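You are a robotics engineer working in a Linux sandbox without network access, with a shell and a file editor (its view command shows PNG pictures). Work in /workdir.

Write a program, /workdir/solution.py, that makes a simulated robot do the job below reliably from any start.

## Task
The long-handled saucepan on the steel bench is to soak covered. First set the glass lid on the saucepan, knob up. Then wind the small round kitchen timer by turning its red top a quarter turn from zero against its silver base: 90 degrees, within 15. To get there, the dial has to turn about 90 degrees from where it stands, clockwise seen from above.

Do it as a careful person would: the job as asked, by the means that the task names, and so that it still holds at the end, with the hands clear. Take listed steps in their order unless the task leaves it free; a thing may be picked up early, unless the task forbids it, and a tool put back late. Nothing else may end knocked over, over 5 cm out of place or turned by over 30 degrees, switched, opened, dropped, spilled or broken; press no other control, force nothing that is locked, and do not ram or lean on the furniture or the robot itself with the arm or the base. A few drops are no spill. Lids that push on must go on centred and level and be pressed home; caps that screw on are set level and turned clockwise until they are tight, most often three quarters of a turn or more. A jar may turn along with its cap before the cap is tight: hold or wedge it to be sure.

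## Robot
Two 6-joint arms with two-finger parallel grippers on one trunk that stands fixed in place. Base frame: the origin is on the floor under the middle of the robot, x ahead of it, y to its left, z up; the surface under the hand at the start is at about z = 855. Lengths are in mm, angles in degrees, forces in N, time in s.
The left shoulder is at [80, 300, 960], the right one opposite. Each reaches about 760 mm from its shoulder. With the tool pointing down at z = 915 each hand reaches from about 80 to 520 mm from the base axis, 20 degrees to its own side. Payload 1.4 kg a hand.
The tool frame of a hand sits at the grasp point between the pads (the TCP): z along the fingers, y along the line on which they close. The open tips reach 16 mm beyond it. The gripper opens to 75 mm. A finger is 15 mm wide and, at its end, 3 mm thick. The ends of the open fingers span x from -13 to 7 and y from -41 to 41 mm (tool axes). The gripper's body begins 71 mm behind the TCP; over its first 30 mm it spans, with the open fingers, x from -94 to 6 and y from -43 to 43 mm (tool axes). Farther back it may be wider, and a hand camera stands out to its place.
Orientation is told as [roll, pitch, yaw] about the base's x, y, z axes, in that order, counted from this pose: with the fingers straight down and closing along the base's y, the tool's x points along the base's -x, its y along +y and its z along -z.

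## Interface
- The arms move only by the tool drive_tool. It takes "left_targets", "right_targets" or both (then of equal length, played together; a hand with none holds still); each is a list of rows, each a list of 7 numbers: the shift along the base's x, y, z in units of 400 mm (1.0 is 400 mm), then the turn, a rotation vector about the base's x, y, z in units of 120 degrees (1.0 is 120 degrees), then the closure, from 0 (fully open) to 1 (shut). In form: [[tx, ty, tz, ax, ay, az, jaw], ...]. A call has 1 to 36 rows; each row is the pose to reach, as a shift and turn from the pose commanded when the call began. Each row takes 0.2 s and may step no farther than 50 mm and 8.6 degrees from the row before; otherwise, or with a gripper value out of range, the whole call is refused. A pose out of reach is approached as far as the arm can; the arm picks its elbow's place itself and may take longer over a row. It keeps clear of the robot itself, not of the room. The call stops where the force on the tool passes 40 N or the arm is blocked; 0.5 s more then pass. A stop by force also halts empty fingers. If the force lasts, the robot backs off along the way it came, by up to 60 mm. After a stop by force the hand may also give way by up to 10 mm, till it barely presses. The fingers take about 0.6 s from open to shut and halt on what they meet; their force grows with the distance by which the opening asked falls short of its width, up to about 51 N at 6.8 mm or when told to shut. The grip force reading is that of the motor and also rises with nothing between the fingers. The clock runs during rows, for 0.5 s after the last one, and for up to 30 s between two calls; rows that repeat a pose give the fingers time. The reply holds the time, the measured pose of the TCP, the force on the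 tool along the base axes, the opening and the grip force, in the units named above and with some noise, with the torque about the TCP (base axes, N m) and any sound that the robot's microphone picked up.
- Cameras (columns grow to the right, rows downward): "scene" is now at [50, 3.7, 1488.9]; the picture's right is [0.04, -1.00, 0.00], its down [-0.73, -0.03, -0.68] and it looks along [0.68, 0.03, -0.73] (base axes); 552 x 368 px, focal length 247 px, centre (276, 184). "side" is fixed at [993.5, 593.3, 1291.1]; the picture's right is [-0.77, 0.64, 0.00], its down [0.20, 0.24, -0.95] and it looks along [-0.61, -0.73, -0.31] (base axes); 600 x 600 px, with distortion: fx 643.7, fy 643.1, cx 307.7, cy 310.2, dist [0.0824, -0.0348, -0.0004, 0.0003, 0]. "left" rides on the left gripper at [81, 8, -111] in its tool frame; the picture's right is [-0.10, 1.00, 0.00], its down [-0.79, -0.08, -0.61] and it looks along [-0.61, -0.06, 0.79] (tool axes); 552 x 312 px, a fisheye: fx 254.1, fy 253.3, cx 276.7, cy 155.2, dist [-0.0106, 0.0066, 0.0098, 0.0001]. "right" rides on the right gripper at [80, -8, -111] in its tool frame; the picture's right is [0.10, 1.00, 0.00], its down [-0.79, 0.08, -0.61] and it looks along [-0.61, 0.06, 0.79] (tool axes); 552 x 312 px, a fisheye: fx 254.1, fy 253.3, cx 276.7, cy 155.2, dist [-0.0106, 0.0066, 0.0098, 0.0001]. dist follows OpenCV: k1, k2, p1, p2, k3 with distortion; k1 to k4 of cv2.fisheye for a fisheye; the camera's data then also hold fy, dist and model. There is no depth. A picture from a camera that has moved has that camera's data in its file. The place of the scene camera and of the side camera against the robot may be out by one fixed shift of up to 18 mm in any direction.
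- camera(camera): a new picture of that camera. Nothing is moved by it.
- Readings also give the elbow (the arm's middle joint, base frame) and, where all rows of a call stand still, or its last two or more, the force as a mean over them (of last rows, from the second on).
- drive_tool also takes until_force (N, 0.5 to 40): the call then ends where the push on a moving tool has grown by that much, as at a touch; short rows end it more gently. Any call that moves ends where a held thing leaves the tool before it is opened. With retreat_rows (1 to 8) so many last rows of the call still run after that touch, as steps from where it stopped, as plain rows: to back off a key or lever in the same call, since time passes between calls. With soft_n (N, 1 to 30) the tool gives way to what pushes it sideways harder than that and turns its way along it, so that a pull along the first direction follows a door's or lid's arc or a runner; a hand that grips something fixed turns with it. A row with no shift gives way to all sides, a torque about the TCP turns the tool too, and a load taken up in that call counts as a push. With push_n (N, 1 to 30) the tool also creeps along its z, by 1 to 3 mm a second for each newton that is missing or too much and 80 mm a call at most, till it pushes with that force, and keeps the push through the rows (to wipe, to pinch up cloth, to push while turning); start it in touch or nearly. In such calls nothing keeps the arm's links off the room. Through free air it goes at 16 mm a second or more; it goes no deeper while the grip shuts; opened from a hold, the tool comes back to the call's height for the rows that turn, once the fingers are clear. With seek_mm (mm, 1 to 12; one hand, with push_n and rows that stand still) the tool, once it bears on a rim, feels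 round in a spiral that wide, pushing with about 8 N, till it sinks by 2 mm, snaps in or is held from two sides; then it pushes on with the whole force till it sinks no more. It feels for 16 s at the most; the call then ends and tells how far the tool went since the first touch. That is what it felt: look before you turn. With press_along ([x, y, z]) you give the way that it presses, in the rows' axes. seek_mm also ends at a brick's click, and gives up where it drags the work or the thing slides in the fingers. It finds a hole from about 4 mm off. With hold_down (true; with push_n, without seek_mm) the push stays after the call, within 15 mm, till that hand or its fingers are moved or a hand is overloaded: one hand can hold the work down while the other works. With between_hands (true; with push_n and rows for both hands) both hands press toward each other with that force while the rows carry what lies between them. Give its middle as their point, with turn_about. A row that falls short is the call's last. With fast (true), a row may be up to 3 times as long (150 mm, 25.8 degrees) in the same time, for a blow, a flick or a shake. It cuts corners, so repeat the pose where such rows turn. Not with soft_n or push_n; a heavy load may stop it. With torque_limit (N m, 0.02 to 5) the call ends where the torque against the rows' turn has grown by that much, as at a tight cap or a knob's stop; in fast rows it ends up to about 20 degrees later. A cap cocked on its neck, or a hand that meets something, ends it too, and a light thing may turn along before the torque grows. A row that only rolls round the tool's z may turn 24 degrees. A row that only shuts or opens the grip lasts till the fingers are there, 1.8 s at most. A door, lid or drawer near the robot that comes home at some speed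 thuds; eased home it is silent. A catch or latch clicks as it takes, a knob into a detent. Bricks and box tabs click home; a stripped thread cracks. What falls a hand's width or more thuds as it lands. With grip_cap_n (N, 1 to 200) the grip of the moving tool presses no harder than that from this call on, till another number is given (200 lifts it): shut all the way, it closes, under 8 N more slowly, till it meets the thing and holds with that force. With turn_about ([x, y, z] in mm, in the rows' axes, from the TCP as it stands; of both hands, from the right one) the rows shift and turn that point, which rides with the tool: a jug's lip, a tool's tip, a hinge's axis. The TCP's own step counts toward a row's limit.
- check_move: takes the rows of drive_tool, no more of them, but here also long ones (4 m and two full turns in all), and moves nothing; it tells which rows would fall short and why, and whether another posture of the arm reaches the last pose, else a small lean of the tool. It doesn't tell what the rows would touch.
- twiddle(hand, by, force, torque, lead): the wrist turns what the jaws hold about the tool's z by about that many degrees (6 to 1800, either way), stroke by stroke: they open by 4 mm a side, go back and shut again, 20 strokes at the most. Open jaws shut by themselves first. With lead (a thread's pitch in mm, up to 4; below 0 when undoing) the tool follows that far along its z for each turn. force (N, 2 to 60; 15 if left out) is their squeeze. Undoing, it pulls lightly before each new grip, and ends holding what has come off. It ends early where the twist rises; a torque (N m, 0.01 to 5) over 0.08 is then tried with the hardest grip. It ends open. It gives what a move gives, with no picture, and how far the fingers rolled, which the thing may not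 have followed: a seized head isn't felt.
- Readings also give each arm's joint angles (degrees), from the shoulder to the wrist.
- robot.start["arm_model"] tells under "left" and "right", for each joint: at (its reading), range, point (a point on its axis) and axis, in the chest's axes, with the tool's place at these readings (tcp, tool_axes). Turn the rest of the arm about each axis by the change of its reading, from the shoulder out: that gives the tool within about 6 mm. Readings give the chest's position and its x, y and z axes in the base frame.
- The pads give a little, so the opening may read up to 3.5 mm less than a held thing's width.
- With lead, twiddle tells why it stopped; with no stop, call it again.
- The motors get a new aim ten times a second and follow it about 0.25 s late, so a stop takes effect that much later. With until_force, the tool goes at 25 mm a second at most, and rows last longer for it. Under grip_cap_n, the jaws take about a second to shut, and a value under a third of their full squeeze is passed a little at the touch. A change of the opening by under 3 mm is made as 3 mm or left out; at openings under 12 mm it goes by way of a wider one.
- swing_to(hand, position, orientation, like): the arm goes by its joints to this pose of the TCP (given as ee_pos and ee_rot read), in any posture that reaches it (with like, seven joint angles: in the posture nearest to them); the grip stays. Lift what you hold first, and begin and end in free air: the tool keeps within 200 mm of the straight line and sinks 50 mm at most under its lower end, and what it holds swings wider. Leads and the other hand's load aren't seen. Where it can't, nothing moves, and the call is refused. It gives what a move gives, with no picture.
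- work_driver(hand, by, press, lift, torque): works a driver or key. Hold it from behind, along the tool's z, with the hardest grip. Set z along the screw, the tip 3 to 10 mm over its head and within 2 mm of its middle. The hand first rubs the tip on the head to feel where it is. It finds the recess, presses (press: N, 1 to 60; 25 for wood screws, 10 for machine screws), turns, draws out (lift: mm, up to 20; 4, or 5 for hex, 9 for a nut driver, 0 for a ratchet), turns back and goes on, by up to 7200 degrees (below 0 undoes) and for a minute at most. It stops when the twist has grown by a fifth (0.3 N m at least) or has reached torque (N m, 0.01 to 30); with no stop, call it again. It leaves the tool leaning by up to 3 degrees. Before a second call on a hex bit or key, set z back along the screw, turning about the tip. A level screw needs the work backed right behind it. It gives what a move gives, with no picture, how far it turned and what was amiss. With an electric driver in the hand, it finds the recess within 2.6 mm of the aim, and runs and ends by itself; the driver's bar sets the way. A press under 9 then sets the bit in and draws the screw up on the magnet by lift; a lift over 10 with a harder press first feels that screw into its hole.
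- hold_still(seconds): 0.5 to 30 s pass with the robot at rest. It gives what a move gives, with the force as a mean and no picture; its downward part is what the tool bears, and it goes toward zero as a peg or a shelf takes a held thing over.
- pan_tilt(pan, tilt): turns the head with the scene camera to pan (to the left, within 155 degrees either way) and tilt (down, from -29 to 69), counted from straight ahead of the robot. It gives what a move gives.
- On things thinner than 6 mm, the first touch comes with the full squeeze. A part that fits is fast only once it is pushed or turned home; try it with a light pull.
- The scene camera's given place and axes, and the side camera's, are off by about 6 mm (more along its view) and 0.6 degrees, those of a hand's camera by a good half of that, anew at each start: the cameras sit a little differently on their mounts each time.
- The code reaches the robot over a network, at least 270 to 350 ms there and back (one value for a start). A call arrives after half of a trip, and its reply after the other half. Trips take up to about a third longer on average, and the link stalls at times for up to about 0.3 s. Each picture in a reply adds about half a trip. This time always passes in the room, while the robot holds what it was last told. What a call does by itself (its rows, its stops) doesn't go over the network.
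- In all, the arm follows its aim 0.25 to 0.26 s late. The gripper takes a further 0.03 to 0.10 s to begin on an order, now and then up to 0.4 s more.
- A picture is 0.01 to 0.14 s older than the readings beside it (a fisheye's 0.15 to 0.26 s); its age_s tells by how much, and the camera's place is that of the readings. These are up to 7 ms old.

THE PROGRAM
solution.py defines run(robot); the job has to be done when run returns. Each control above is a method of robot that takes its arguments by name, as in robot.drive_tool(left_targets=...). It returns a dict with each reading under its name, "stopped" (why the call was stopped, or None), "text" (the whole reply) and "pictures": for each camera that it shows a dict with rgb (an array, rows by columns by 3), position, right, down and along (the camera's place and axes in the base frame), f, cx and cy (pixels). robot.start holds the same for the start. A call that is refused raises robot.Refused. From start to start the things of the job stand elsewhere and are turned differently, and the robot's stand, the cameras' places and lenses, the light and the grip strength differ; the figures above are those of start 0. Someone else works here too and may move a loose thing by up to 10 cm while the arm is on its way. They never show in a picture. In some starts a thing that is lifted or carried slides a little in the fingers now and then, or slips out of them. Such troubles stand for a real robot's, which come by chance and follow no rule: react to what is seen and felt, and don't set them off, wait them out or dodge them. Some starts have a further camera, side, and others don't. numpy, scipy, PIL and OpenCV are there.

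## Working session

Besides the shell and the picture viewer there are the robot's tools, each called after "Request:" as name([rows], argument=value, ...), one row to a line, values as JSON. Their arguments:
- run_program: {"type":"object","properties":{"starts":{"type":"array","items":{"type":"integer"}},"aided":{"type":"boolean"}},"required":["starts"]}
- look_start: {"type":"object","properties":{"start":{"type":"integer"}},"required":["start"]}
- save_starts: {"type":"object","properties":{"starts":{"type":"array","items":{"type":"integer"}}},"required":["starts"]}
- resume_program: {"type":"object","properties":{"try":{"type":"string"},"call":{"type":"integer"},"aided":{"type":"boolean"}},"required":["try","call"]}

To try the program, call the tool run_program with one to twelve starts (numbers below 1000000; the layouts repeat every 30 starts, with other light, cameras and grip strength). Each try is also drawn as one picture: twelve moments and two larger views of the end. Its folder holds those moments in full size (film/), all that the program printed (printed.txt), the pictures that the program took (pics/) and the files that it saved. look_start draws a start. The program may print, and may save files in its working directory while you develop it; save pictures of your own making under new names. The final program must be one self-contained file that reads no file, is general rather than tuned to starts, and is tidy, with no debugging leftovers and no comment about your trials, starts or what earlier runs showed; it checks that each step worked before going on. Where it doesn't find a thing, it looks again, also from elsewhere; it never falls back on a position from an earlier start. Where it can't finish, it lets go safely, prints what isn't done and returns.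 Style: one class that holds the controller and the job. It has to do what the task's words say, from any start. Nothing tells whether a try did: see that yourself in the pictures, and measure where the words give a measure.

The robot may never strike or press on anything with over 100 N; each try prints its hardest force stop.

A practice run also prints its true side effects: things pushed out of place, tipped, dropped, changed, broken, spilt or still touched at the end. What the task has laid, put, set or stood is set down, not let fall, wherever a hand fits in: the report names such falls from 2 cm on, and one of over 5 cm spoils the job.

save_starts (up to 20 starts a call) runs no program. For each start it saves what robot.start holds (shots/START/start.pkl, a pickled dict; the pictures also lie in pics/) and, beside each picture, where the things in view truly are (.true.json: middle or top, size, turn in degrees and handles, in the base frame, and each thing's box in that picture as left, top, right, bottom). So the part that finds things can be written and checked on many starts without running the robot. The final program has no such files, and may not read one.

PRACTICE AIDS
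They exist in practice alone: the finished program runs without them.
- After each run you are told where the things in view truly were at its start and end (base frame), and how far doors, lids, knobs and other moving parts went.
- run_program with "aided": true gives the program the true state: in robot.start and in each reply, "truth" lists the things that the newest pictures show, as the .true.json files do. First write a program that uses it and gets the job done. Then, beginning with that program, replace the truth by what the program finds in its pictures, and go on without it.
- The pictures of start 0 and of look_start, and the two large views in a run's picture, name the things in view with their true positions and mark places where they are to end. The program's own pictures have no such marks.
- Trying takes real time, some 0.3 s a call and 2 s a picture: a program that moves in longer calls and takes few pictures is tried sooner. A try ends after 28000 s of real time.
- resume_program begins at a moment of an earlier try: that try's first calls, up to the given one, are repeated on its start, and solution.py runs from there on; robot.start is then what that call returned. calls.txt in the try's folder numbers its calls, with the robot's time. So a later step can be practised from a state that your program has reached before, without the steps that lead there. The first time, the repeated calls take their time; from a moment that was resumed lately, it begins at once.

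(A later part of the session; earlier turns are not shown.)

View /workdir/runs/037_start611/film.png

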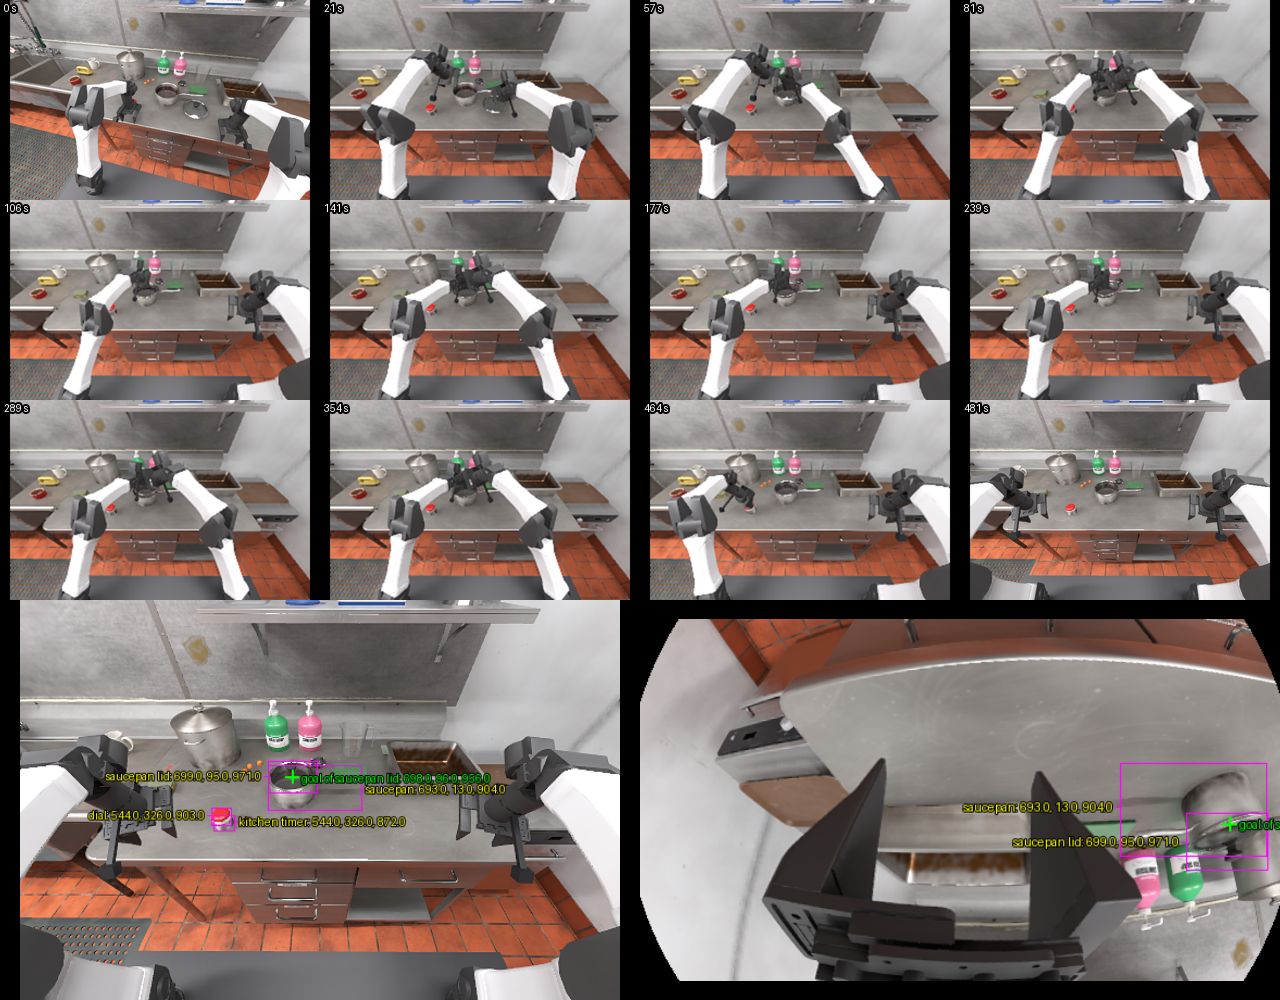

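View /workdir/runs/037_start606/film.png

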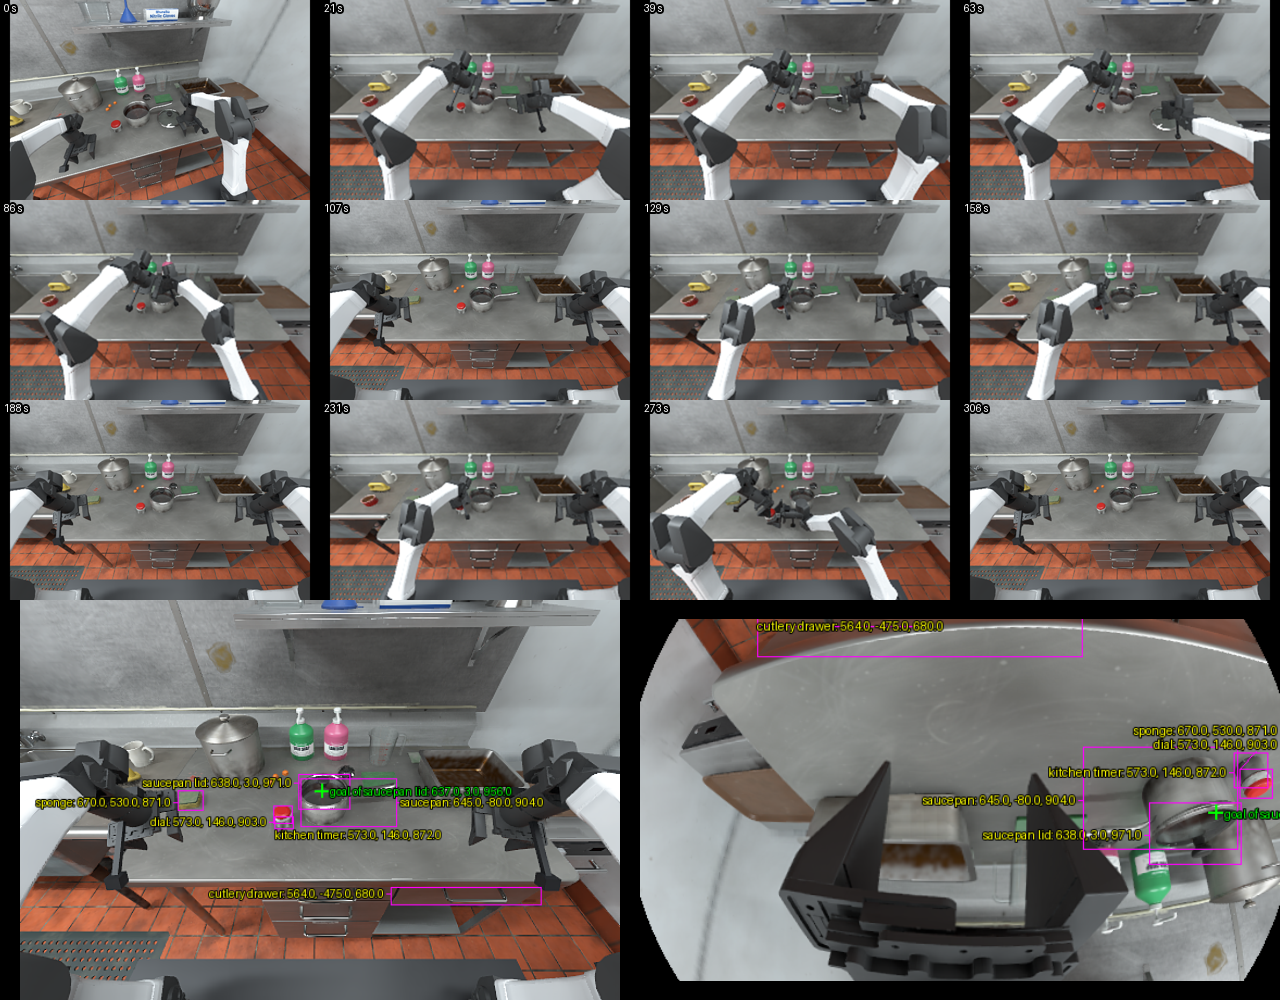

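Request:
run_program(starts=[612,613,614,615,616,617,618,619,620], aided=false)

```text
start 612: the program ran to its end; ended at 207 s after 131 calls; force stops 0; side effects: none; picture: runs/038_start612/film.png
truly, at the start (base frame, mm): saucepan lid middle [620.0, -220.0, 884.0], turned -90.0 degrees; saucepan middle [680.0, -83.0, 904.0], turned -90.0 degrees; dial middle [431.0, 105.0, 903.0], turned to 0.0 degrees (shut 0.0, open 355.0); kitchen timer middle [431.0, 105.0, 872.0], turned 174.0 degrees; cutlery drawer middle [614.0, -475.0, 680.0], slid to 0.0 (shut 0.0, open 400.0); sponge middle [720.0, 530.0, 871.0]; utensil drawer middle [619.0, -5.0, 704.0], slid to 0.0 (shut 0.0, open 400.0); carrot end middle [835.0, 225.0, 863.0], turned -10.0 degrees
truly, at the end (base frame, mm): saucepan lid middle [680.0, 0.0, 970.0], turned -77.0 degrees; saucepan middle [680.0, -83.0, 904.0], turned -90.0 degrees; dial middle [435.0, 106.0, 903.0], turned to 91.1 degrees (shut 0.0, open 355.0); kitchen timer middle [435.0, 106.0, 872.0], turned 172.0 degrees; sponge middle [720.0, 530.0, 871.0]
truly, parts that move: dial turns from 0 (shut) to 355 (open) degrees: 0 at the start, 0 to 92.6 on the way, 91.1 at the end; cutlery drawer slides from 0 (shut) to 400 (open) mm: 0 at the start, 0 to 0 on the way, 0 at the end; utensil drawer slides from 0 (shut) to 400 (open) mm: 0 at the start, 0 to 0 on the way, 0 at the end; towel drawer slides from 0 (shut) to 400 (open) mm: 0 at the start, 0 to 0 on the way, 0 at the end; sanitiser pump slides from 0 (shut) to 20 (open) mm: -0 at the start, -0 to -0 on the way, -0 at the end; dish soap pump slides from 0 (shut) to 20 (open) mm: -0 at the start, -0 to -0 on the way, -0 at the end
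Setback: the dial slipped out of the left hand
Done: the lid is on and the timer is wound by about 89 degrees.

start 613: the program ran to its end; ended at 264 s after 169 calls; force stops 0; side effects: none; picture: runs/038_start613/film.png
truly, at the start (base frame, mm): saucepan lid middle [570.0, -220.0, 884.0], turned -90.0 degrees; saucepan middle [630.0, -83.0, 904.0], turned -90.0 degrees; dial middle [393.0, 147.0, 903.0], turned to 0.0 degrees (shut 0.0, open 355.0); kitchen timer middle [393.0, 147.0, 872.0], turned 24.0 degrees; cutlery drawer middle [564.0, -475.0, 680.0], slid to 0.0 (shut 0.0, open 400.0); sponge middle [670.0, 530.0, 871.0]; utensil drawer middle [569.0, -5.0, 704.0], slid to 0.0 (shut 0.0, open 400.0); carrot end middle [785.0, 225.0, 863.0], turned -10.0 degrees; scouring pad middle [800.0, -240.0, 860.0], turned -90.0 degrees; steam pan middle [760.0, -560.0, 905.0], turned -90.0 degrees
truly, at the end (base frame, mm): saucepan lid middle [641.0, -4.0, 971.0], turned -69.0 degrees; saucepan middle [639.0, -86.0, 904.0], turned -91.0 degrees; dial middle [393.0, 142.0, 903.0], turned to 91.2 degrees (shut 0.0, open 355.0); kitchen timer middle [393.0, 142.0, 872.0], turned 24.0 degrees; sponge middle [670.0, 530.0, 871.0]; cutlery drawer middle [564.0, -475.0, 680.0], slid to 0.0 (shut 0.0, open 400.0)
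truly, parts that move: dial turns from 0 (shut) to 355 (open) degrees: 0 at the start, 0 to 93 on the way, 91.2 at the end; cutlery drawer slides from 0 (shut) to 400 (open) mm: 0 at the start, 0 to 0 on the way, 0 at the end; utensil drawer slides from 0 (shut) to 400 (open) mm: 0 at the start, 0 to 0 on the way, 0 at the end; towel drawer slides from 0 (shut) to 400 (open) mm: 0 at the start, 0 to 0 on the way, 0 at the end; sanitiser pump slides from 0 (shut) to 20 (open) mm: -0 at the start, -0 to -0 on the way, -0 at the end; dish soap pump slides from 0 (shut) to 20 (open) mm: -0 at the start, -0 to -0 on the way, -0 at the end
Setback: the dial slipped out of the left hand
Done: the lid is on and the timer is wound by about 89 degrees.

start 614: the program ran to its end; ended at 248 s after 163 calls; force stops 0; side effects: none; picture: runs/038_start614/film.png
truly, at the start (base frame, mm): saucepan lid middle [620.0, -170.0, 884.0], turned -90.0 degrees; saucepan middle [680.0, -33.0, 904.0], turned -90.0 degrees; dial middle [491.0, 87.0, 903.0], turned to 0.0 degrees (shut 0.0, open 355.0); kitchen timer middle [491.0, 87.0, 872.0], turned -52.0 degrees; cutlery drawer middle [614.0, -425.0, 680.0], slid to 0.0 (shut 0.0, open 400.0); utensil drawer middle [619.0, 45.0, 704.0], slid to 0.0 (shut 0.0, open 400.0); sponge middle [720.0, 580.0, 871.0]; carrot end middle [835.0, 275.0, 863.0], turned -10.0 degrees
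truly, at the end (base frame, mm): saucepan lid middle [697.0, 43.0, 970.0], turned -78.0 degrees; saucepan middle [696.0, -41.0, 904.0], turned -91.0 degrees; dial middle [492.0, 90.0, 903.0], turned to 90.5 degrees (shut 0.0, open 355.0); kitchen timer middle [492.0, 90.0, 872.0], turned -50.0 degrees
truly, parts that move: dial turns from 0 (shut) to 355 (open) degrees: 0 at the start, 0 to 92.1 on the way, 90.5 at the end; cutlery drawer slides from 0 (shut) to 400 (open) mm: 0 at the start, 0 to 0 on the way, 0 at the end; utensil drawer slides from 0 (shut) to 400 (open) mm: 0 at the start, 0 to 0 on the way, 0 at the end; towel drawer slides from 0 (shut) to 400 (open) mm: 0 at the start, 0 to 0 on the way, 0 at the end; sanitiser pump slides from 0 (shut) to 20 (open) mm: -0 at the start, -0 to -0 on the way, -0 at the end; dish soap pump slides from 0 (shut) to 20 (open) mm: -0 at the start, -0 to -0 on the way, -0 at the end
Done: the lid is on and the timer is wound by about 89 degrees.

start 615: the program ran to its end; ended at 177 s after 111 calls; force stops 0; side effects: none; picture: runs/038_start615/film.png
truly, at the start (base frame, mm): saucepan lid middle [570.0, -170.0, 884.0], turned -90.0 degrees; saucepan middle [630.0, -33.0, 904.0], turned -90.0 degrees; dial middle [483.0, -11.0, 903.0], turned to 0.0 degrees (shut 0.0, open 355.0); cutlery drawer middle [564.0, -425.0, 680.0], slid to 0.0 (shut 0.0, open 400.0); kitchen timer middle [483.0, -11.0, 872.0], turned -178.0 degrees; utensil drawer middle [569.0, 45.0, 704.0], slid to 0.0 (shut 0.0, open 400.0); carrot end middle [785.0, 275.0, 863.0], turned -10.0 degrees; sponge middle [670.0, 580.0, 871.0]; scouring pad middle [800.0, -190.0, 860.0], turned -90.0 degrees; steam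 pan middle [760.0, -510.0, 905.0], turned -90.0 degrees; carrot end middle [825.0, 260.0, 863.0], turned -90.0 degrees
truly, at the end (base frame, mm): saucepan lid middle [633.0, 51.0, 970.0], turned -73.0 degrees; saucepan middle [632.0, -32.0, 904.0], turned -90.0 degrees; dial middle [489.0, -8.0, 903.0], turned to 90.0 degrees (shut 0.0, open 355.0); sponge middle [670.0, 580.0, 871.0]; cutlery drawer middle [564.0, -425.0, 680.0], slid to 0.0 (shut 0.0, open 400.0); kitchen timer middle [489.0, -8.0, 872.0], turned -174.0 degrees
truly, parts that move: dial turns from 0 (shut) to 355 (open) degrees: 0 at the start, 0 to 91.5 on the way, 90 at the end; cutlery drawer slides from 0 (shut) to 400 (open) mm: 0 at the start, 0 to 0 on the way, 0 at the end; utensil drawer slides from 0 (shut) to 400 (open) mm: 0 at the start, 0 to 0 on the way, 0 at the end; towel drawer slides from 0 (shut) to 400 (open) mm: 0 at the start, 0 to 0 on the way, 0 at the end; sanitiser pump slides from 0 (shut) to 20 (open) mm: -0 at the start, -0 to -0 on the way, -0 at the end; dish soap pump slides from 0 (shut) to 20 (open) mm: -0 at the start, -0 to -0 on the way, -0 at the end
Done: the lid is on and the timer is wound by about 88 degrees.

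start 616: the program ran to its end; ended at 232 s after 146 calls; force stops 0; side effects: none; picture: runs/038_start616/film.png
truly, at the start (base frame, mm): saucepan lid middle [520.0, -170.0, 884.0], turned -90.0 degrees; saucepan middle [580.0, -33.0, 904.0], turned -90.0 degrees; dial middle [427.0, 165.0, 903.0], turned to 0.0 degrees (shut 0.0, open 355.0); kitchen timer middle [427.0, 165.0, 872.0], turned 134.0 degrees; cutlery drawer middle [514.0, -425.0, 680.0], slid to 0.0 (shut 0.0, open 400.0); utensil drawer middle [519.0, 45.0, 704.0], slid to 0.0 (shut 0.0, open 400.0); carrot end middle [735.0, 275.0, 863.0], turned -10.0 degrees; sponge middle [620.0, 580.0, 871.0]; scouring pad middle [750.0, -190.0, 860.0], turned -90.0 degrees; steam pan middle [710.0, -510.0, 905.0], turned -90.0 degrees; carrot end middle [775.0, 260.0, 863.0], turned -90.0 degrees; carrot end middle [800.0, 220.0, 863.0], turned -50.0 degrees
truly, at the end (base frame, mm): saucepan lid middle [589.0, 58.0, 971.0], turned -63.0 degrees; saucepan middle [588.0, -27.0, 904.0], turned -90.0 degrees; dial middle [427.0, 166.0, 903.0], turned to 90.3 degrees (shut 0.0, open 355.0); kitchen timer middle [427.0, 166.0, 872.0], turned 135.0 degrees; sponge middle [620.0, 580.0, 871.0]; cutlery drawer middle [514.0, -425.0, 680.0], slid to 0.0 (shut 0.0, open 400.0); steam pan middle [710.0, -510.0, 905.0], turned -90.0 degrees; carrot end middle [735.0, 275.0, 863.0], turned -10.0 degrees
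truly, parts that move: dial turns from 0 (shut) to 355 (open) degrees: 0 at the start, 0 to 91.9 on the way, 90.3 at the end; cutlery drawer slides from 0 (shut) to 400 (open) mm: 0 at the start, 0 to 0 on the way, 0 at the end; utensil drawer slides from 0 (shut) to 400 (open) mm: 0 at the start, 0 to 0 on the way, 0 at the end; towel drawer slides from 0 (shut) to 400 (open) mm: 0 at the start, 0 to 0 on the way, 0 at the end; sanitiser pump slides from 0 (shut) to 20 (open) mm: -0 at the start, -0 to -0 on the way, -0 at the end; dish soap pump slides from 0 (shut) to 20 (open) mm: -0 at the start, -0 to -0 on the way, -0 at the end
Setback: the knob slipped out of the right hand
Setback: the lid has moved
Done: the lid is on and the timer is wound by about 89 degrees.

start 617: the program ran to its end; ended at 172 s after 106 calls; force stops 0; side effects: none; picture: runs/038_start617/film.png
truly, at the start (base frame, mm): saucepan lid middle [620.0, -220.0, 884.0], turned -90.0 degrees; saucepan middle [680.0, -83.0, 904.0], turned -90.0 degrees; dial middle [566.0, 218.0, 903.0], turned to 0.0 degrees (shut 0.0, open 355.0); kitchen timer middle [566.0, 218.0, 872.0], turned -154.0 degrees; cutlery drawer middle [614.0, -475.0, 680.0], slid to 0.0 (shut 0.0, open 400.0); sponge middle [720.0, 530.0, 871.0]; utensil drawer middle [619.0, -5.0, 704.0], slid to 0.0 (shut 0.0, open 400.0); carrot end middle [835.0, 225.0, 863.0], turned -10.0 degrees
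truly, at the end (base frame, mm): saucepan lid middle [679.0, -1.0, 971.0], turned -73.0 degrees; saucepan middle [680.0, -83.0, 904.0], turned -90.0 degrees; dial middle [567.0, 221.0, 903.0], turned to 91.0 degrees (shut 0.0, open 355.0); kitchen timer middle [567.0, 221.0, 872.0], turned -153.0 degrees; sponge middle [720.0, 530.0, 871.0]
truly, parts that move: dial turns from 0 (shut) to 355 (open) degrees: 0 at the start, 0 to 92.6 on the way, 91 at the end; cutlery drawer slides from 0 (shut) to 400 (open) mm: 0 at the start, 0 to 0 on the way, 0 at the end; utensil drawer slides from 0 (shut) to 400 (open) mm: 0 at the start, 0 to 0 on the way, 0 at the end; towel drawer slides from 0 (shut) to 400 (open) mm: 0 at the start, 0 to 0 on the way, 0 at the end; sanitiser pump slides from 0 (shut) to 20 (open) mm: -0 at the start, -0 to -0 on the way, -0 at the end; dish soap pump slides from 0 (shut) to 20 (open) mm: -0 at the start, -0 to -0 on the way, -0 at the end
Done: the lid is on and the timer is wound by about 89 degrees.

start 618: the program ran to its end; ended at 168 s after 107 calls; force stops 0; side effects: none; picture: runs/038_start618/film.png
truly, at the start (base frame, mm): saucepan lid middle [570.0, -170.0, 884.0], turned -90.0 degrees; saucepan middle [630.0, -33.0, 904.0], turned -90.0 degrees; dial middle [525.0, 274.0, 903.0], turned to 0.0 degrees (shut 0.0, open 355.0); kitchen timer middle [525.0, 274.0, 872.0], turned 44.0 degrees; cutlery drawer middle [564.0, -425.0, 680.0], slid to 0.0 (shut 0.0, open 400.0); utensil drawer middle [569.0, 45.0, 704.0], slid to 0.0 (shut 0.0, open 400.0); carrot end middle [785.0, 275.0, 863.0], turned -10.0 degrees; sponge middle [670.0, 580.0, 871.0]; scouring pad middle [800.0, -190.0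, 860.0], turned -90.0 degrees; steam pan middle [760.0, -510.0, 905.0], turned -90.0 degrees; carrot end middle [825.0, 260.0, 863.0], turned -90.0 degrees
truly, at the end (base frame, mm): saucepan lid middle [631.0, 50.0, 970.0], turned -81.0 degrees; saucepan middle [630.0, -33.0, 904.0], turned -90.0 degrees; dial middle [530.0, 274.0, 903.0], turned to 91.1 degrees (shut 0.0, open 355.0); kitchen timer middle [530.0, 274.0, 872.0], turned 45.0 degrees; sponge middle [670.0, 580.0, 871.0]; cutlery drawer middle [564.0, -425.0, 680.0], slid to 0.0 (shut 0.0, open 400.0)
truly, parts that move: dial turns from 0 (shut) to 355 (open) degrees: 0 at the start, 0 to 92.7 on the way, 91.1 at the end; cutlery drawer slides from 0 (shut) to 400 (open) mm: 0 at the start, 0 to 0 on the way, 0 at the end; utensil drawer slides from 0 (shut) to 400 (open) mm: 0 at the start, 0 to 0 on the way, 0 at the end; towel drawer slides from 0 (shut) to 400 (open) mm: 0 at the start, 0 to 0 on the way, 0 at the end; sanitiser pump slides from 0 (shut) to 20 (open) mm: -0 at the start, -0 to -0 on the way, -0 at the end; dish soap pump slides from 0 (shut) to 20 (open) mm: -0 at the start, -0 to -0 on the way, -0 at the end
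Done: the lid is on and the timer is wound by about 89 degrees.

start 619: the program ran to its end; ended at 302 s after 191 calls; force stops 0; side effects: none; picture: runs/038_start619/film.png
truly, at the start (base frame, mm): saucepan lid middle [520.0, -170.0, 884.0], turned -90.0 degrees; saucepan middle [580.0, -33.0, 904.0], turned -90.0 degrees; dial middle [440.0, 208.0, 903.0], turned to 0.0 degrees (shut 0.0, open 355.0); kitchen timer middle [440.0, 208.0, 872.0], turned 125.0 degrees; cutlery drawer middle [514.0, -425.0, 680.0], slid to 0.0 (shut 0.0, open 400.0); utensil drawer middle [519.0, 45.0, 704.0], slid to 0.0 (shut 0.0, open 400.0); carrot end middle [735.0, 275.0, 863.0], turned -10.0 degrees; sponge middle [620.0, 580.0, 871.0]; scouring pad middle [750.0, -190.0, 860.0], turned -90.0 degrees; steam pan middle [710.0, -510.0, 905.0], turned -90.0 degrees; carrot end middle [775.0, 260.0, 863.0], turned -90.0 degrees; carrot end middle [800.0, 220.0, 863.0], turned -50.0 degrees
truly, at the end (base frame, mm): saucepan lid middle [601.0, 49.0, 970.0], turned -71.0 degrees; saucepan middle [598.0, -34.0, 904.0], turned -91.0 degrees; dial middle [435.0, 210.0, 903.0], turned to 90.7 degrees (shut 0.0, open 355.0); kitchen timer middle [435.0, 210.0, 872.0], turned 117.0 degrees; sponge middle [620.0, 580.0, 871.0]; cutlery drawer middle [514.0, -425.0, 680.0], slid to 0.0 (shut 0.0, open 400.0); steam pan middle [710.0, -510.0, 905.0], turned -90.0 degrees; carrot end middle [735.0, 275.0, 863.0], turned -10.0 degrees
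truly, parts that move: dial turns from 0 (shut) to 355 (open) degrees: 0 at the start, 0 to 92.3 on the way, 90.7 at the end; cutlery drawer slides from 0 (shut) to 400 (open) mm: 0 at the start, 0 to 0 on the way, 0 at the end; utensil drawer slides from 0 (shut) to 400 (open) mm: 0 at the start, 0 to 0 on the way, 0 at the end; towel drawer slides from 0 (shut) to 400 (open) mm: 0 at the start, 0 to 0 on the way, 0 at the end; sanitiser pump slides from 0 (shut) to 20 (open) mm: -0 at the start, -0 to -0 on the way, -0 at the end; dish soap pump slides from 0 (shut) to 20 (open) mm: -0 at the start, -0 to -0 on the way, -0 at the end
Setback: the dial slipped out of the left hand
Setback: the dial slipped out of the left hand
Done: the lid is on and the timer is wound by about 89 degrees.

start 620: the program ran to its end; ended at 188 s after 120 calls; force stops 0; side effects: none; picture: runs/038_start620/film.png
truly, at the start (base frame, mm): saucepan lid middle [570.0, -170.0, 884.0], turned -90.0 degrees; saucepan middle [630.0, -33.0, 904.0], turned -90.0 degrees; dial middle [483.0, 34.0, 903.0], turned to 0.0 degrees (shut 0.0, open 355.0); kitchen timer middle [483.0, 34.0, 872.0], turned 134.0 degrees; cutlery drawer middle [564.0, -425.0, 680.0], slid to 0.0 (shut 0.0, open 400.0); utensil drawer middle [569.0, 45.0, 704.0], slid to 0.0 (shut 0.0, open 400.0); carrot end middle [785.0, 275.0, 863.0], turned -10.0 degrees; sponge middle [670.0, 580.0, 871.0]; steam pan middle [760.0, -510.0, 905.0], turned -90.0 degrees; scouring pad middle [800.0, -190.0, 860.0], turned -90.0 degrees
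truly, at the end (base frame, mm): saucepan lid middle [631.0, 51.0, 970.0], turned -80.0 degrees; saucepan middle [630.0, -33.0, 904.0], turned -90.0 degrees; dial middle [480.0, 32.0, 903.0], turned to 92.2 degrees (shut 0.0, open 355.0); kitchen timer middle [480.0, 32.0, 872.0], turned 134.0 degrees; sponge middle [670.0, 580.0, 871.0]; cutlery drawer middle [564.0, -425.0, 680.0], slid to 0.0 (shut 0.0, open 400.0)
truly, parts that move: dial turns from 0 (shut) to 355 (open) degrees: 0 at the start, 0 to 93.8 on the way, 92.2 at the end; cutlery drawer slides from 0 (shut) to 400 (open) mm: 0 at the start, 0 to 0 on the way, 0 at the end; utensil drawer slides from 0 (shut) to 400 (open) mm: 0 at the start, 0 to 0 on the way, 0 at the end; towel drawer slides from 0 (shut) to 400 (open) mm: 0 at the start, 0 to 0 on the way, 0 at the end; sanitiser pump slides from 0 (shut) to 20 (open) mm: -0 at the start, -0 to -0 on the way, -0 at the end; dish soap pump slides from 0 (shut) to 20 (open) mm: -0 at the start, -0 to -0 on the way, -0 at the end
Setback: the lid has moved
Done: the lid is on and the timer is wound by about 90 degrees.
```

Request:
run_program(starts=[621,622,623,624,625,626,627,628,629], aided=false)

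```text
start 621: the program ran to its end; ended at 181 s after 114 calls; force stops 0; side effects: none; picture: runs/039_start621/film.png
truly, at the start (base frame, mm): saucepan lid middle [620.0, -220.0, 884.0], turned -90.0 degrees; saucepan middle [680.0, -83.0, 904.0], turned -90.0 degrees; dial middle [504.0, 107.0, 903.0], turned to 0.0 degrees (shut 0.0, open 355.0); kitchen timer middle [504.0, 107.0, 872.0], turned -13.0 degrees; cutlery drawer middle [614.0, -475.0, 680.0], slid to 0.0 (shut 0.0, open 400.0); sponge middle [720.0, 530.0, 871.0]; utensil drawer middle [619.0, -5.0, 704.0], slid to 0.0 (shut 0.0, open 400.0); carrot end middle [835.0, 225.0, 863.0], turned -10.0 degrees
truly, at the end (base frame, mm): saucepan lid middle [681.0, 0.0, 970.0], turned -70.0 degrees; saucepan middle [680.0, -83.0, 904.0], turned -90.0 degrees; dial middle [506.0, 106.0, 903.0], turned to 90.1 degrees (shut 0.0, open 355.0); kitchen timer middle [506.0, 106.0, 872.0], turned -11.0 degrees; sponge middle [720.0, 530.0, 871.0]
truly, parts that move: dial turns from 0 (shut) to 355 (open) degrees: 0 at the start, 0 to 91.6 on the way, 90.1 at the end; cutlery drawer slides from 0 (shut) to 400 (open) mm: 0 at the start, 0 to 0 on the way, 0 at the end; utensil drawer slides from 0 (shut) to 400 (open) mm: 0 at the start, 0 to 0 on the way, 0 at the end; towel drawer slides from 0 (shut) to 400 (open) mm: 0 at the start, 0 to 0 on the way, 0 at the end; sanitiser pump slides from 0 (shut) to 20 (open) mm: -0 at the start, -0 to -0 on the way, -0 at the end; dish soap pump slides from 0 (shut) to 20 (open) mm: -0 at the start, -0 to -0 on the way, -0 at the end
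Done: the lid is on and the timer is wound by about 88 degrees.

start 622: the program ran to its end; ended at 285 s after 179 calls; force stops 0; side effects: none; picture: runs/039_start622/film.png
truly, at the start (base frame, mm): saucepan lid middle [570.0, -220.0, 884.0], turned -90.0 degrees; saucepan middle [630.0, -83.0, 904.0], turned -90.0 degrees; dial middle [399.0, 64.0, 903.0], turned to 0.0 degrees (shut 0.0, open 355.0); kitchen timer middle [399.0, 64.0, 872.0], turned -171.0 degrees; cutlery drawer middle [564.0, -475.0, 680.0], slid to 0.0 (shut 0.0, open 400.0); sponge middle [670.0, 530.0, 871.0]; utensil drawer middle [569.0, -5.0, 704.0], slid to 0.0 (shut 0.0, open 400.0); carrot end middle [785.0, 225.0, 863.0], turned -10.0 degrees; scouring pad middle [800.0, -240.0, 860.0], turned -90.0 degrees; carrot end middle [825.0, 210.0, 863.0], turned -90.0 degrees; steam pan middle [760.0, -560.0, 905.0], turned -90.0 degrees
truly, at the end (base frame, mm): saucepan lid middle [639.0, 6.0, 970.0], turned -71.0 degrees; saucepan middle [635.0, -78.0, 904.0], turned -92.0 degrees; dial middle [400.0, 69.0, 903.0], turned to 90.7 degrees (shut 0.0, open 355.0); kitchen timer middle [400.0, 69.0, 872.0], turned -168.0 degrees; sponge middle [670.0, 530.0, 871.0]; cutlery drawer middle [564.0, -475.0, 680.0], slid to 0.0 (shut 0.0, open 400.0)
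truly, parts that move: dial turns from 0 (shut) to 355 (open) degrees: 0 at the start, 0 to 92.4 on the way, 90.7 at the end; cutlery drawer slides from 0 (shut) to 400 (open) mm: 0 at the start, 0 to 0 on the way, 0 at the end; utensil drawer slides from 0 (shut) to 400 (open) mm: 0 at the start, 0 to 0 on the way, 0 at the end; towel drawer slides from 0 (shut) to 400 (open) mm: 0 at the start, 0 to 0 on the way, 0 at the end; sanitiser pump slides from 0 (shut) to 20 (open) mm: -0 at the start, -0 to -0 on the way, -0 at the end; dish soap pump slides from 0 (shut) to 20 (open) mm: -0 at the start, -0 to -0 on the way, -0 at the end
Setback: the knob slipped out of the right hand
Setback: the lid has moved
Setback: the knob slipped out of the right hand
Done: the lid is on and the timer is wound by about 89 degrees.

start 623: the program ran to its end; ended at 183 s after 118 calls; force stops 0; side effects: none; picture: runs/039_start623/film.png
truly, at the start (base frame, mm): saucepan lid middle [570.0, -170.0, 884.0], turned -90.0 degrees; saucepan middle [630.0, -33.0, 904.0], turned -90.0 degrees; dial middle [438.0, 211.0, 903.0], turned to 0.0 degrees (shut 0.0, open 355.0); kitchen timer middle [438.0, 211.0, 872.0], turned -16.0 degrees; cutlery drawer middle [564.0, -425.0, 680.0], slid to 0.0 (shut 0.0, open 400.0); utensil drawer middle [569.0, 45.0, 704.0], slid to 0.0 (shut 0.0, open 400.0); carrot end middle [785.0, 275.0, 863.0], turned -10.0 degrees; sponge middle [670.0, 580.0, 871.0]; steam pan middle [760.0, -510.0, 905.0], turned -90.0 degrees; scouring pad middle [800.0, -190.0, 860.0], turned -90.0 degrees; carrot end middle [825.0, 260.0, 863.0], turned -90.0 degrees
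truly, at the end (base frame, mm): saucepan lid middle [632.0, 51.0, 970.0], turned -73.0 degrees; saucepan middle [630.0, -33.0, 904.0], turned -90.0 degrees; dial middle [437.0, 215.0, 903.0], turned to 90.5 degrees (shut 0.0, open 355.0); kitchen timer middle [437.0, 215.0, 872.0], turned -17.0 degrees; sponge middle [670.0, 580.0, 871.0]; cutlery drawer middle [564.0, -425.0, 680.0], slid to 0.0 (shut 0.0, open 400.0)
truly, parts that move: dial turns from 0 (shut) to 355 (open) degrees: 0 at the start, 0 to 92 on the way, 90.5 at the end; cutlery drawer slides from 0 (shut) to 400 (open) mm: 0 at the start, 0 to 0 on the way, 0 at the end; utensil drawer slides from 0 (shut) to 400 (open) mm: 0 at the start, 0 to 0 on the way, 0 at the end; towel drawer slides from 0 (shut) to 400 (open) mm: 0 at the start, 0 to 0 on the way, 0 at the end; sanitiser pump slides from 0 (shut) to 20 (open) mm: -0 at the start, -0 to -0 on the way, -0 at the end; dish soap pump slides from 0 (shut) to 20 (open) mm: -0 at the start, -0 to -0 on the way, -0 at the end
Done: the lid is on and the timer is wound by about 88 degrees.

start 624: the program ran to its end; ended at 173 s after 109 calls; force stops 0; side effects: none; picture: runs/039_start624/film.png
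truly, at the start (base frame, mm): saucepan lid middle [570.0, -220.0, 884.0], turned -90.0 degrees; saucepan middle [630.0, -83.0, 904.0], turned -90.0 degrees; dial middle [416.0, 142.0, 903.0], turned to 0.0 degrees (shut 0.0, open 355.0); kitchen timer middle [416.0, 142.0, 872.0], turned -6.0 degrees; cutlery drawer middle [564.0, -475.0, 680.0], slid to 0.0 (shut 0.0, open 400.0); sponge middle [670.0, 530.0, 871.0]; utensil drawer middle [569.0, -5.0, 704.0], slid to 0.0 (shut 0.0, open 400.0); carrot end middle [785.0, 225.0, 863.0], turned -10.0 degrees; scouring pad middle [800.0, -240.0, 860.0], turned -90.0 degrees; carrot end middle [825.0, 210.0, 863.0], turned -90.0 degrees; steam pan middle [760.0, -560.0, 905.0], turned -90.0 degrees
truly, at the end (base frame, mm): saucepan lid middle [641.0, 7.0, 970.0], turned -71.0 degrees; saucepan middle [638.0, -77.0, 904.0], turned -92.0 degrees; dial middle [416.0, 141.0, 903.0], turned to 91.1 degrees (shut 0.0, open 355.0); kitchen timer middle [416.0, 141.0, 872.0], turned -4.0 degrees; sponge middle [670.0, 530.0, 871.0]; cutlery drawer middle [564.0, -475.0, 680.0], slid to 0.0 (shut 0.0, open 400.0)
truly, parts that move: dial turns from 0 (shut) to 355 (open) degrees: 0 at the start, 0 to 92.8 on the way, 91.1 at the end; cutlery drawer slides from 0 (shut) to 400 (open) mm: 0 at the start, 0 to 0 on the way, 0 at the end; utensil drawer slides from 0 (shut) to 400 (open) mm: 0 at the start, 0 to 0 on the way, 0 at the end; towel drawer slides from 0 (shut) to 400 (open) mm: 0 at the start, 0 to 0 on the way, 0 at the end; sanitiser pump slides from 0 (shut) to 20 (open) mm: -0 at the start, -0 to -0 on the way, -0 at the end; dish soap pump slides from 0 (shut) to 20 (open) mm: -0 at the start, -0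 to -0 on the way, -0 at the end
Done: the lid is on and the timer is wound by about 89 degrees.

start 625: the program ran to its end; ended at 208 s after 133 calls; force stops 0; side effects: none; picture: runs/039_start625/film.png
truly, at the start (base frame, mm): saucepan lid middle [520.0, -120.0, 884.0], turned -90.0 degrees; saucepan middle [580.0, 17.0, 904.0], turned -90.0 degrees; dial middle [349.0, 139.0, 903.0], turned to 0.0 degrees (shut 0.0, open 355.0); kitchen timer middle [349.0, 139.0, 872.0], turned -78.0 degrees; cutlery drawer middle [514.0, -375.0, 680.0], slid to 0.0 (shut 0.0, open 400.0); utensil drawer middle [519.0, 95.0, 704.0], slid to 0.0 (shut 0.0, open 400.0); carrot end middle [735.0, 325.0, 863.0], turned -10.0 degrees; steam pan middle [710.0, -460.0, 905.0], turned -90.0 degrees; carrot end middle [775.0, 310.0, 863.0], turned -90.0 degrees; scouring pad middle [750.0, -140.0, 860.0], turned -90.0 degrees; sponge middle [620.0, 630.0, 871.0]; carrot end middle [800.0, 270.0, 863.0], turned -50.0 degrees; towel drawer middle [512.0, 95.0, 511.0], slid to 0.0 (shut 0.0, open 400.0)
truly, at the end (base frame, mm): saucepan lid middle [581.0, 102.0, 971.0], turned -80.0 degrees; saucepan middle [581.0, 18.0, 904.0], turned -90.0 degrees; dial middle [353.0, 141.0, 903.0], turned to 90.1 degrees (shut 0.0, open 355.0); kitchen timer middle [353.0, 141.0, 872.0], turned -74.0 degrees; cutlery drawer middle [514.0, -375.0, 680.0], slid to 0.0 (shut 0.0, open 400.0); steam pan middle [710.0, -460.0, 905.0], turned -90.0 degrees; carrot end middle [735.0, 325.0, 863.0], turned -10.0 degrees
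truly, parts that move: dial turns from 0 (shut) to 355 (open) degrees: 0 at the start, 0 to 91.7 on the way, 90.1 at the end; cutlery drawer slides from 0 (shut) to 400 (open) mm: 0 at the start, 0 to 0 on the way, 0 at the end; utensil drawer slides from 0 (shut) to 400 (open) mm: 0 at the start, 0 to 0 on the way, 0 at the end; towel drawer slides from 0 (shut) to 400 (open) mm: 0 at the start, 0 to 0 on the way, 0 at the end; sanitiser pump slides from 0 (shut) to 20 (open) mm: -0 at the start, -0 to -0 on the way, -0 at the end; dish soap pump slides from 0 (shut) to 20 (open) mm: -0 at the start, -0 to -0 on the way, -0 at the end
Setback: the knob slipped out of the right hand
Done: the lid is on and the timer is wound by about 88 degrees.

start 626: the program ran to its end; ended at 172 s after 109 calls; force stops 0; side effects: none; picture: runs/039_start626/film.png
truly, at the start (base frame, mm): saucepan lid middle [570.0, -120.0, 884.0], turned -90.0 degrees; saucepan middle [630.0, 17.0, 904.0], turned -90.0 degrees; dial middle [577.0, 245.0, 903.0], turned to 0.0 degrees (shut 0.0, open 355.0); kitchen timer middle [577.0, 245.0, 872.0], turned -53.0 degrees; cutlery drawer middle [564.0, -375.0, 680.0], slid to 0.0 (shut 0.0, open 400.0); utensil drawer middle [569.0, 95.0, 704.0], slid to 0.0 (shut 0.0, open 400.0); carrot end middle [785.0, 325.0, 863.0], turned -10.0 degrees; steam pan middle [760.0, -460.0, 905.0], turned -90.0 degrees; sponge middle [670.0, 630.0, 871.0]; scouring pad middle [800.0, -140.0, 860.0], turned -90.0 degrees
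truly, at the end (base frame, mm): saucepan lid middle [632.0, 98.0, 970.0], turned -76.0 degrees; saucepan middle [630.0, 16.0, 904.0], turned -90.0 degrees; dial middle [576.0, 241.0, 903.0], turned to 91.1 degrees (shut 0.0, open 355.0); kitchen timer middle [576.0, 241.0, 872.0], turned -55.0 degrees; cutlery drawer middle [564.0, -375.0, 680.0], slid to 0.0 (shut 0.0, open 400.0); steam pan middle [760.0, -460.0, 905.0], turned -90.0 degrees
truly, parts that move: dial turns from 0 (shut) to 355 (open) degrees: 0 at the start, 0 to 92.3 on the way, 91.1 at the end; cutlery drawer slides from 0 (shut) to 400 (open) mm: 0 at the start, 0 to 0 on the way, 0 at the end; utensil drawer slides from 0 (shut) to 400 (open) mm: 0 at the start, 0 to 0 on the way, 0 at the end; towel drawer slides from 0 (shut) to 400 (open) mm: 0 at the start, 0 to 0 on the way, 0 at the end; sanitiser pump slides from 0 (shut) to 20 (open) mm: -0 at the start, -0 to -0 on the way, -0 at the end; dish soap pump slides from 0 (shut) to 20 (open) mm: -0 at the start, -0 to -0 on the way, -0 at the end
Done: the lid is on and the timer is wound by about 90 degrees.

start 627: the program ran to its end; ended at 345 s after 227 calls; force stops 0; side effects: none; picture: runs/039_start627/film.png
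truly, at the start (base frame, mm): saucepan lid middle [570.0, -170.0, 884.0], turned -90.0 degrees; saucepan middle [630.0, -33.0, 904.0], turned -90.0 degrees; dial middle [422.0, 188.0, 903.0], turned to 0.0 degrees (shut 0.0, open 355.0); kitchen timer middle [422.0, 188.0, 872.0], turned -20.0 degrees; cutlery drawer middle [564.0, -425.0, 680.0], slid to 0.0 (shut 0.0, open 400.0); utensil drawer middle [569.0, 45.0, 704.0], slid to 0.0 (shut 0.0, open 400.0); carrot end middle [785.0, 275.0, 863.0], turned -10.0 degrees; sponge middle [670.0, 580.0, 871.0]; steam pan middle [760.0, -510.0, 905.0], turned -90.0 degrees; scouring pad middle [800.0, -190.0, 860.0], turned -90.0 degrees; carrot end middle [825.0, 260.0, 863.0], turned -90.0 degrees
truly, at the end (base frame, mm): saucepan lid middle [642.0, 46.0, 970.0], turned -88.0 degrees; saucepan middle [641.0, -37.0, 904.0], turned -90.0 degrees; dial middle [422.0, 186.0, 903.0], turned to 91.4 degrees (shut 0.0, open 355.0); kitchen timer middle [422.0, 186.0, 872.0], turned -17.0 degrees; sponge middle [670.0, 580.0, 871.0]; cutlery drawer middle [564.0, -425.0, 680.0], slid to 0.0 (shut 0.0, open 400.0)
truly, parts that move: dial turns from 0 (shut) to 355 (open) degrees: 0 at the start, 0 to 93.2 on the way, 91.4 at the end; cutlery drawer slides from 0 (shut) to 400 (open) mm: 0 at the start, 0 to 0 on the way, 0 at the end; utensil drawer slides from 0 (shut) to 400 (open) mm: 0 at the start, 0 to 0 on the way, 0 at the end; towel drawer slides from 0 (shut) to 400 (open) mm: 0 at the start, 0 to 0 on the way, 0 at the end; sanitiser pump slides from 0 (shut) to 20 (open) mm: -0 at the start, -0 to -0 on the way, -0 at the end; dish soap pump slides from 0 (shut) to 20 (open) mm: -0 at the start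, -0 to -0 on the way, -0 at the end
Setback: the lid has moved
Setback: the held lid is not where it was expected
Done: the lid is on and the timer is wound by about 88 degrees.

start 628: the program ran to its end; ended at 256 s after 167 calls; force stops 0; side effects: none; picture: runs/039_start628/film.png
truly, at the start (base frame, mm): saucepan lid middle [520.0, -170.0, 884.0], turned -90.0 degrees; saucepan middle [580.0, -33.0, 904.0], turned -90.0 degrees; dial middle [407.0, 208.0, 903.0], turned to 0.0 degrees (shut 0.0, open 355.0); kitchen timer middle [407.0, 208.0, 872.0], turned -175.0 degrees; cutlery drawer middle [514.0, -425.0, 680.0], slid to 0.0 (shut 0.0, open 400.0); utensil drawer middle [519.0, 45.0, 704.0], slid to 0.0 (shut 0.0, open 400.0); carrot end middle [735.0, 275.0, 863.0], turned -10.0 degrees; sponge middle [620.0, 580.0, 871.0]; scouring pad middle [750.0, -190.0, 860.0], turned -90.0 degrees; steam pan middle [710.0, -510.0, 905.0], turned -90.0 degrees; carrot end middle [800.0, 220.0, 863.0], turned -50.0 degrees
truly, at the end (base frame, mm): saucepan lid middle [600.0, 44.0, 971.0], turned -74.0 degrees; saucepan middle [597.0, -39.0, 904.0], turned -91.0 degrees; dial middle [404.0, 209.0, 903.0], turned to 90.3 degrees (shut 0.0, open 355.0); kitchen timer middle [404.0, 209.0, 872.0], turned -173.0 degrees; sponge middle [620.0, 580.0, 871.0]; cutlery drawer middle [514.0, -425.0, 680.0], slid to 0.0 (shut 0.0, open 400.0); steam pan middle [710.0, -510.0, 905.0], turned -90.0 degrees; carrot end middle [735.0, 275.0, 863.0], turned -10.0 degrees
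truly, parts that move: dial turns from 0 (shut) to 355 (open) degrees: 0 at the start, 0 to 91.8 on the way, 90.3 at the end; cutlery drawer slides from 0 (shut) to 400 (open) mm: 0 at the start, 0 to 0 on the way, 0 at the end; utensil drawer slides from 0 (shut) to 400 (open) mm: 0 at the start, 0 to 0 on the way, 0 at the end; towel drawer slides from 0 (shut) to 400 (open) mm: 0 at the start, 0 to 0 on the way, 0 at the end; sanitiser pump slides from 0 (shut) to 20 (open) mm: -0 at the start, -0 to -0 on the way, -0 at the end; dish soap pump slides from 0 (shut) to 20 (open) mm: -0 at the start, -0 to -0 on the way, -0 at the end
Done: the lid is on and the timer is wound by about 89 degrees.

start 629: the program ran to its end; ended at 181 s after 110 calls; force stops 0; side effects: none; picture: runs/039_start629/film.png
truly, at the start (base frame, mm): saucepan lid middle [520.0, -170.0, 884.0], turned -90.0 degrees; saucepan middle [580.0, -33.0, 904.0], turned -90.0 degrees; dial middle [350.0, 195.0, 903.0], turned to 0.0 degrees (shut 0.0, open 355.0); kitchen timer middle [350.0, 195.0, 872.0], turned 79.0 degrees; cutlery drawer middle [514.0, -425.0, 680.0], slid to 0.0 (shut 0.0, open 400.0); utensil drawer middle [519.0, 45.0, 704.0], slid to 0.0 (shut 0.0, open 400.0); carrot end middle [735.0, 275.0, 863.0], turned -10.0 degrees; sponge middle [620.0, 580.0, 871.0]; scouring pad middle [750.0, -190.0, 860.0], turned -90.0 degrees; steam pan middle [710.0, -510.0, 905.0], turned -90.0 degrees; carrot end middle [775.0, 260.0, 863.0], turned -90.0 degrees; carrot end middle [800.0, 220.0, 863.0], turned -50.0 degrees
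truly, at the end (base frame, mm): saucepan lid middle [591.0, 57.0, 970.0], turned -73.0 degrees; saucepan middle [588.0, -26.0, 904.0], turned -91.0 degrees; dial middle [346.0, 198.0, 903.0], turned to 91.5 degrees (shut 0.0, open 355.0); kitchen timer middle [346.0, 198.0, 872.0], turned 82.0 degrees; sponge middle [620.0, 580.0, 871.0]; cutlery drawer middle [514.0, -425.0, 680.0], slid to 0.0 (shut 0.0, open 400.0); steam pan middle [710.0, -510.0, 905.0], turned -90.0 degrees; carrot end middle [735.0, 275.0, 863.0], turned -10.0 degrees
truly, parts that move: dial turns from 0 (shut) to 355 (open) degrees: 0 at the start, 0 to 93.4 on the way, 91.5 at the end; cutlery drawer slides from 0 (shut) to 400 (open) mm: 0 at the start, 0 to 0 on the way, 0 at the end; utensil drawer slides from 0 (shut) to 400 (open) mm: 0 at the start, 0 to 0 on the way, 0 at the end; towel drawer slides from 0 (shut) to 400 (open) mm: 0 at the start, 0 to 0 on the way, 0 at the end; sanitiser pump slides from 0 (shut) to 20 (open) mm: -0 at the start, -0 to -0 on the way, -0 at the end; dish soap pump slides from 0 (shut) to 20 (open) mm: -0 at the start, -0 to -0 on the way, -0 at the end
Done: the lid is on and the timer is wound by about 90 degrees.
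```

```bash
cd /workdir && cmp solution.py final_v3.py && echo "solution.py is the tested file"; grep -nE "truth|open\(|pickle|#dev|note\(" solution.py
cat runs/03[789]_start*/printed.txt | sed 's/by about.*//' | sort | uniq -c
echo "tries with a slip:"; grep -l slipped runs/03[789]_start*/printed.txt | wc -l
echo "tries with a failed look:"; grep -l "not where" runs/03[789]_start*/printed.txt
```

```text
solution.py is the tested file
     30 Done: the lid is on and the timer is wound 
     10 Setback: the dial slipped out of the left hand
      1 Setback: the half hidden saucepan is not where it was expected
      2 Setback: the held lid is not where it was expected
      5 Setback: the knob slipped out of the right hand
      1 Setback: the left hand has no clean grip on the dial
      8 Setback: the lid has moved
      2 Setback: the saucepan is not where it was expected
tries with a slip:
10
tries with a failed look:
runs/037_start611/printed.txt
runs/039_start627/printed.txt
```

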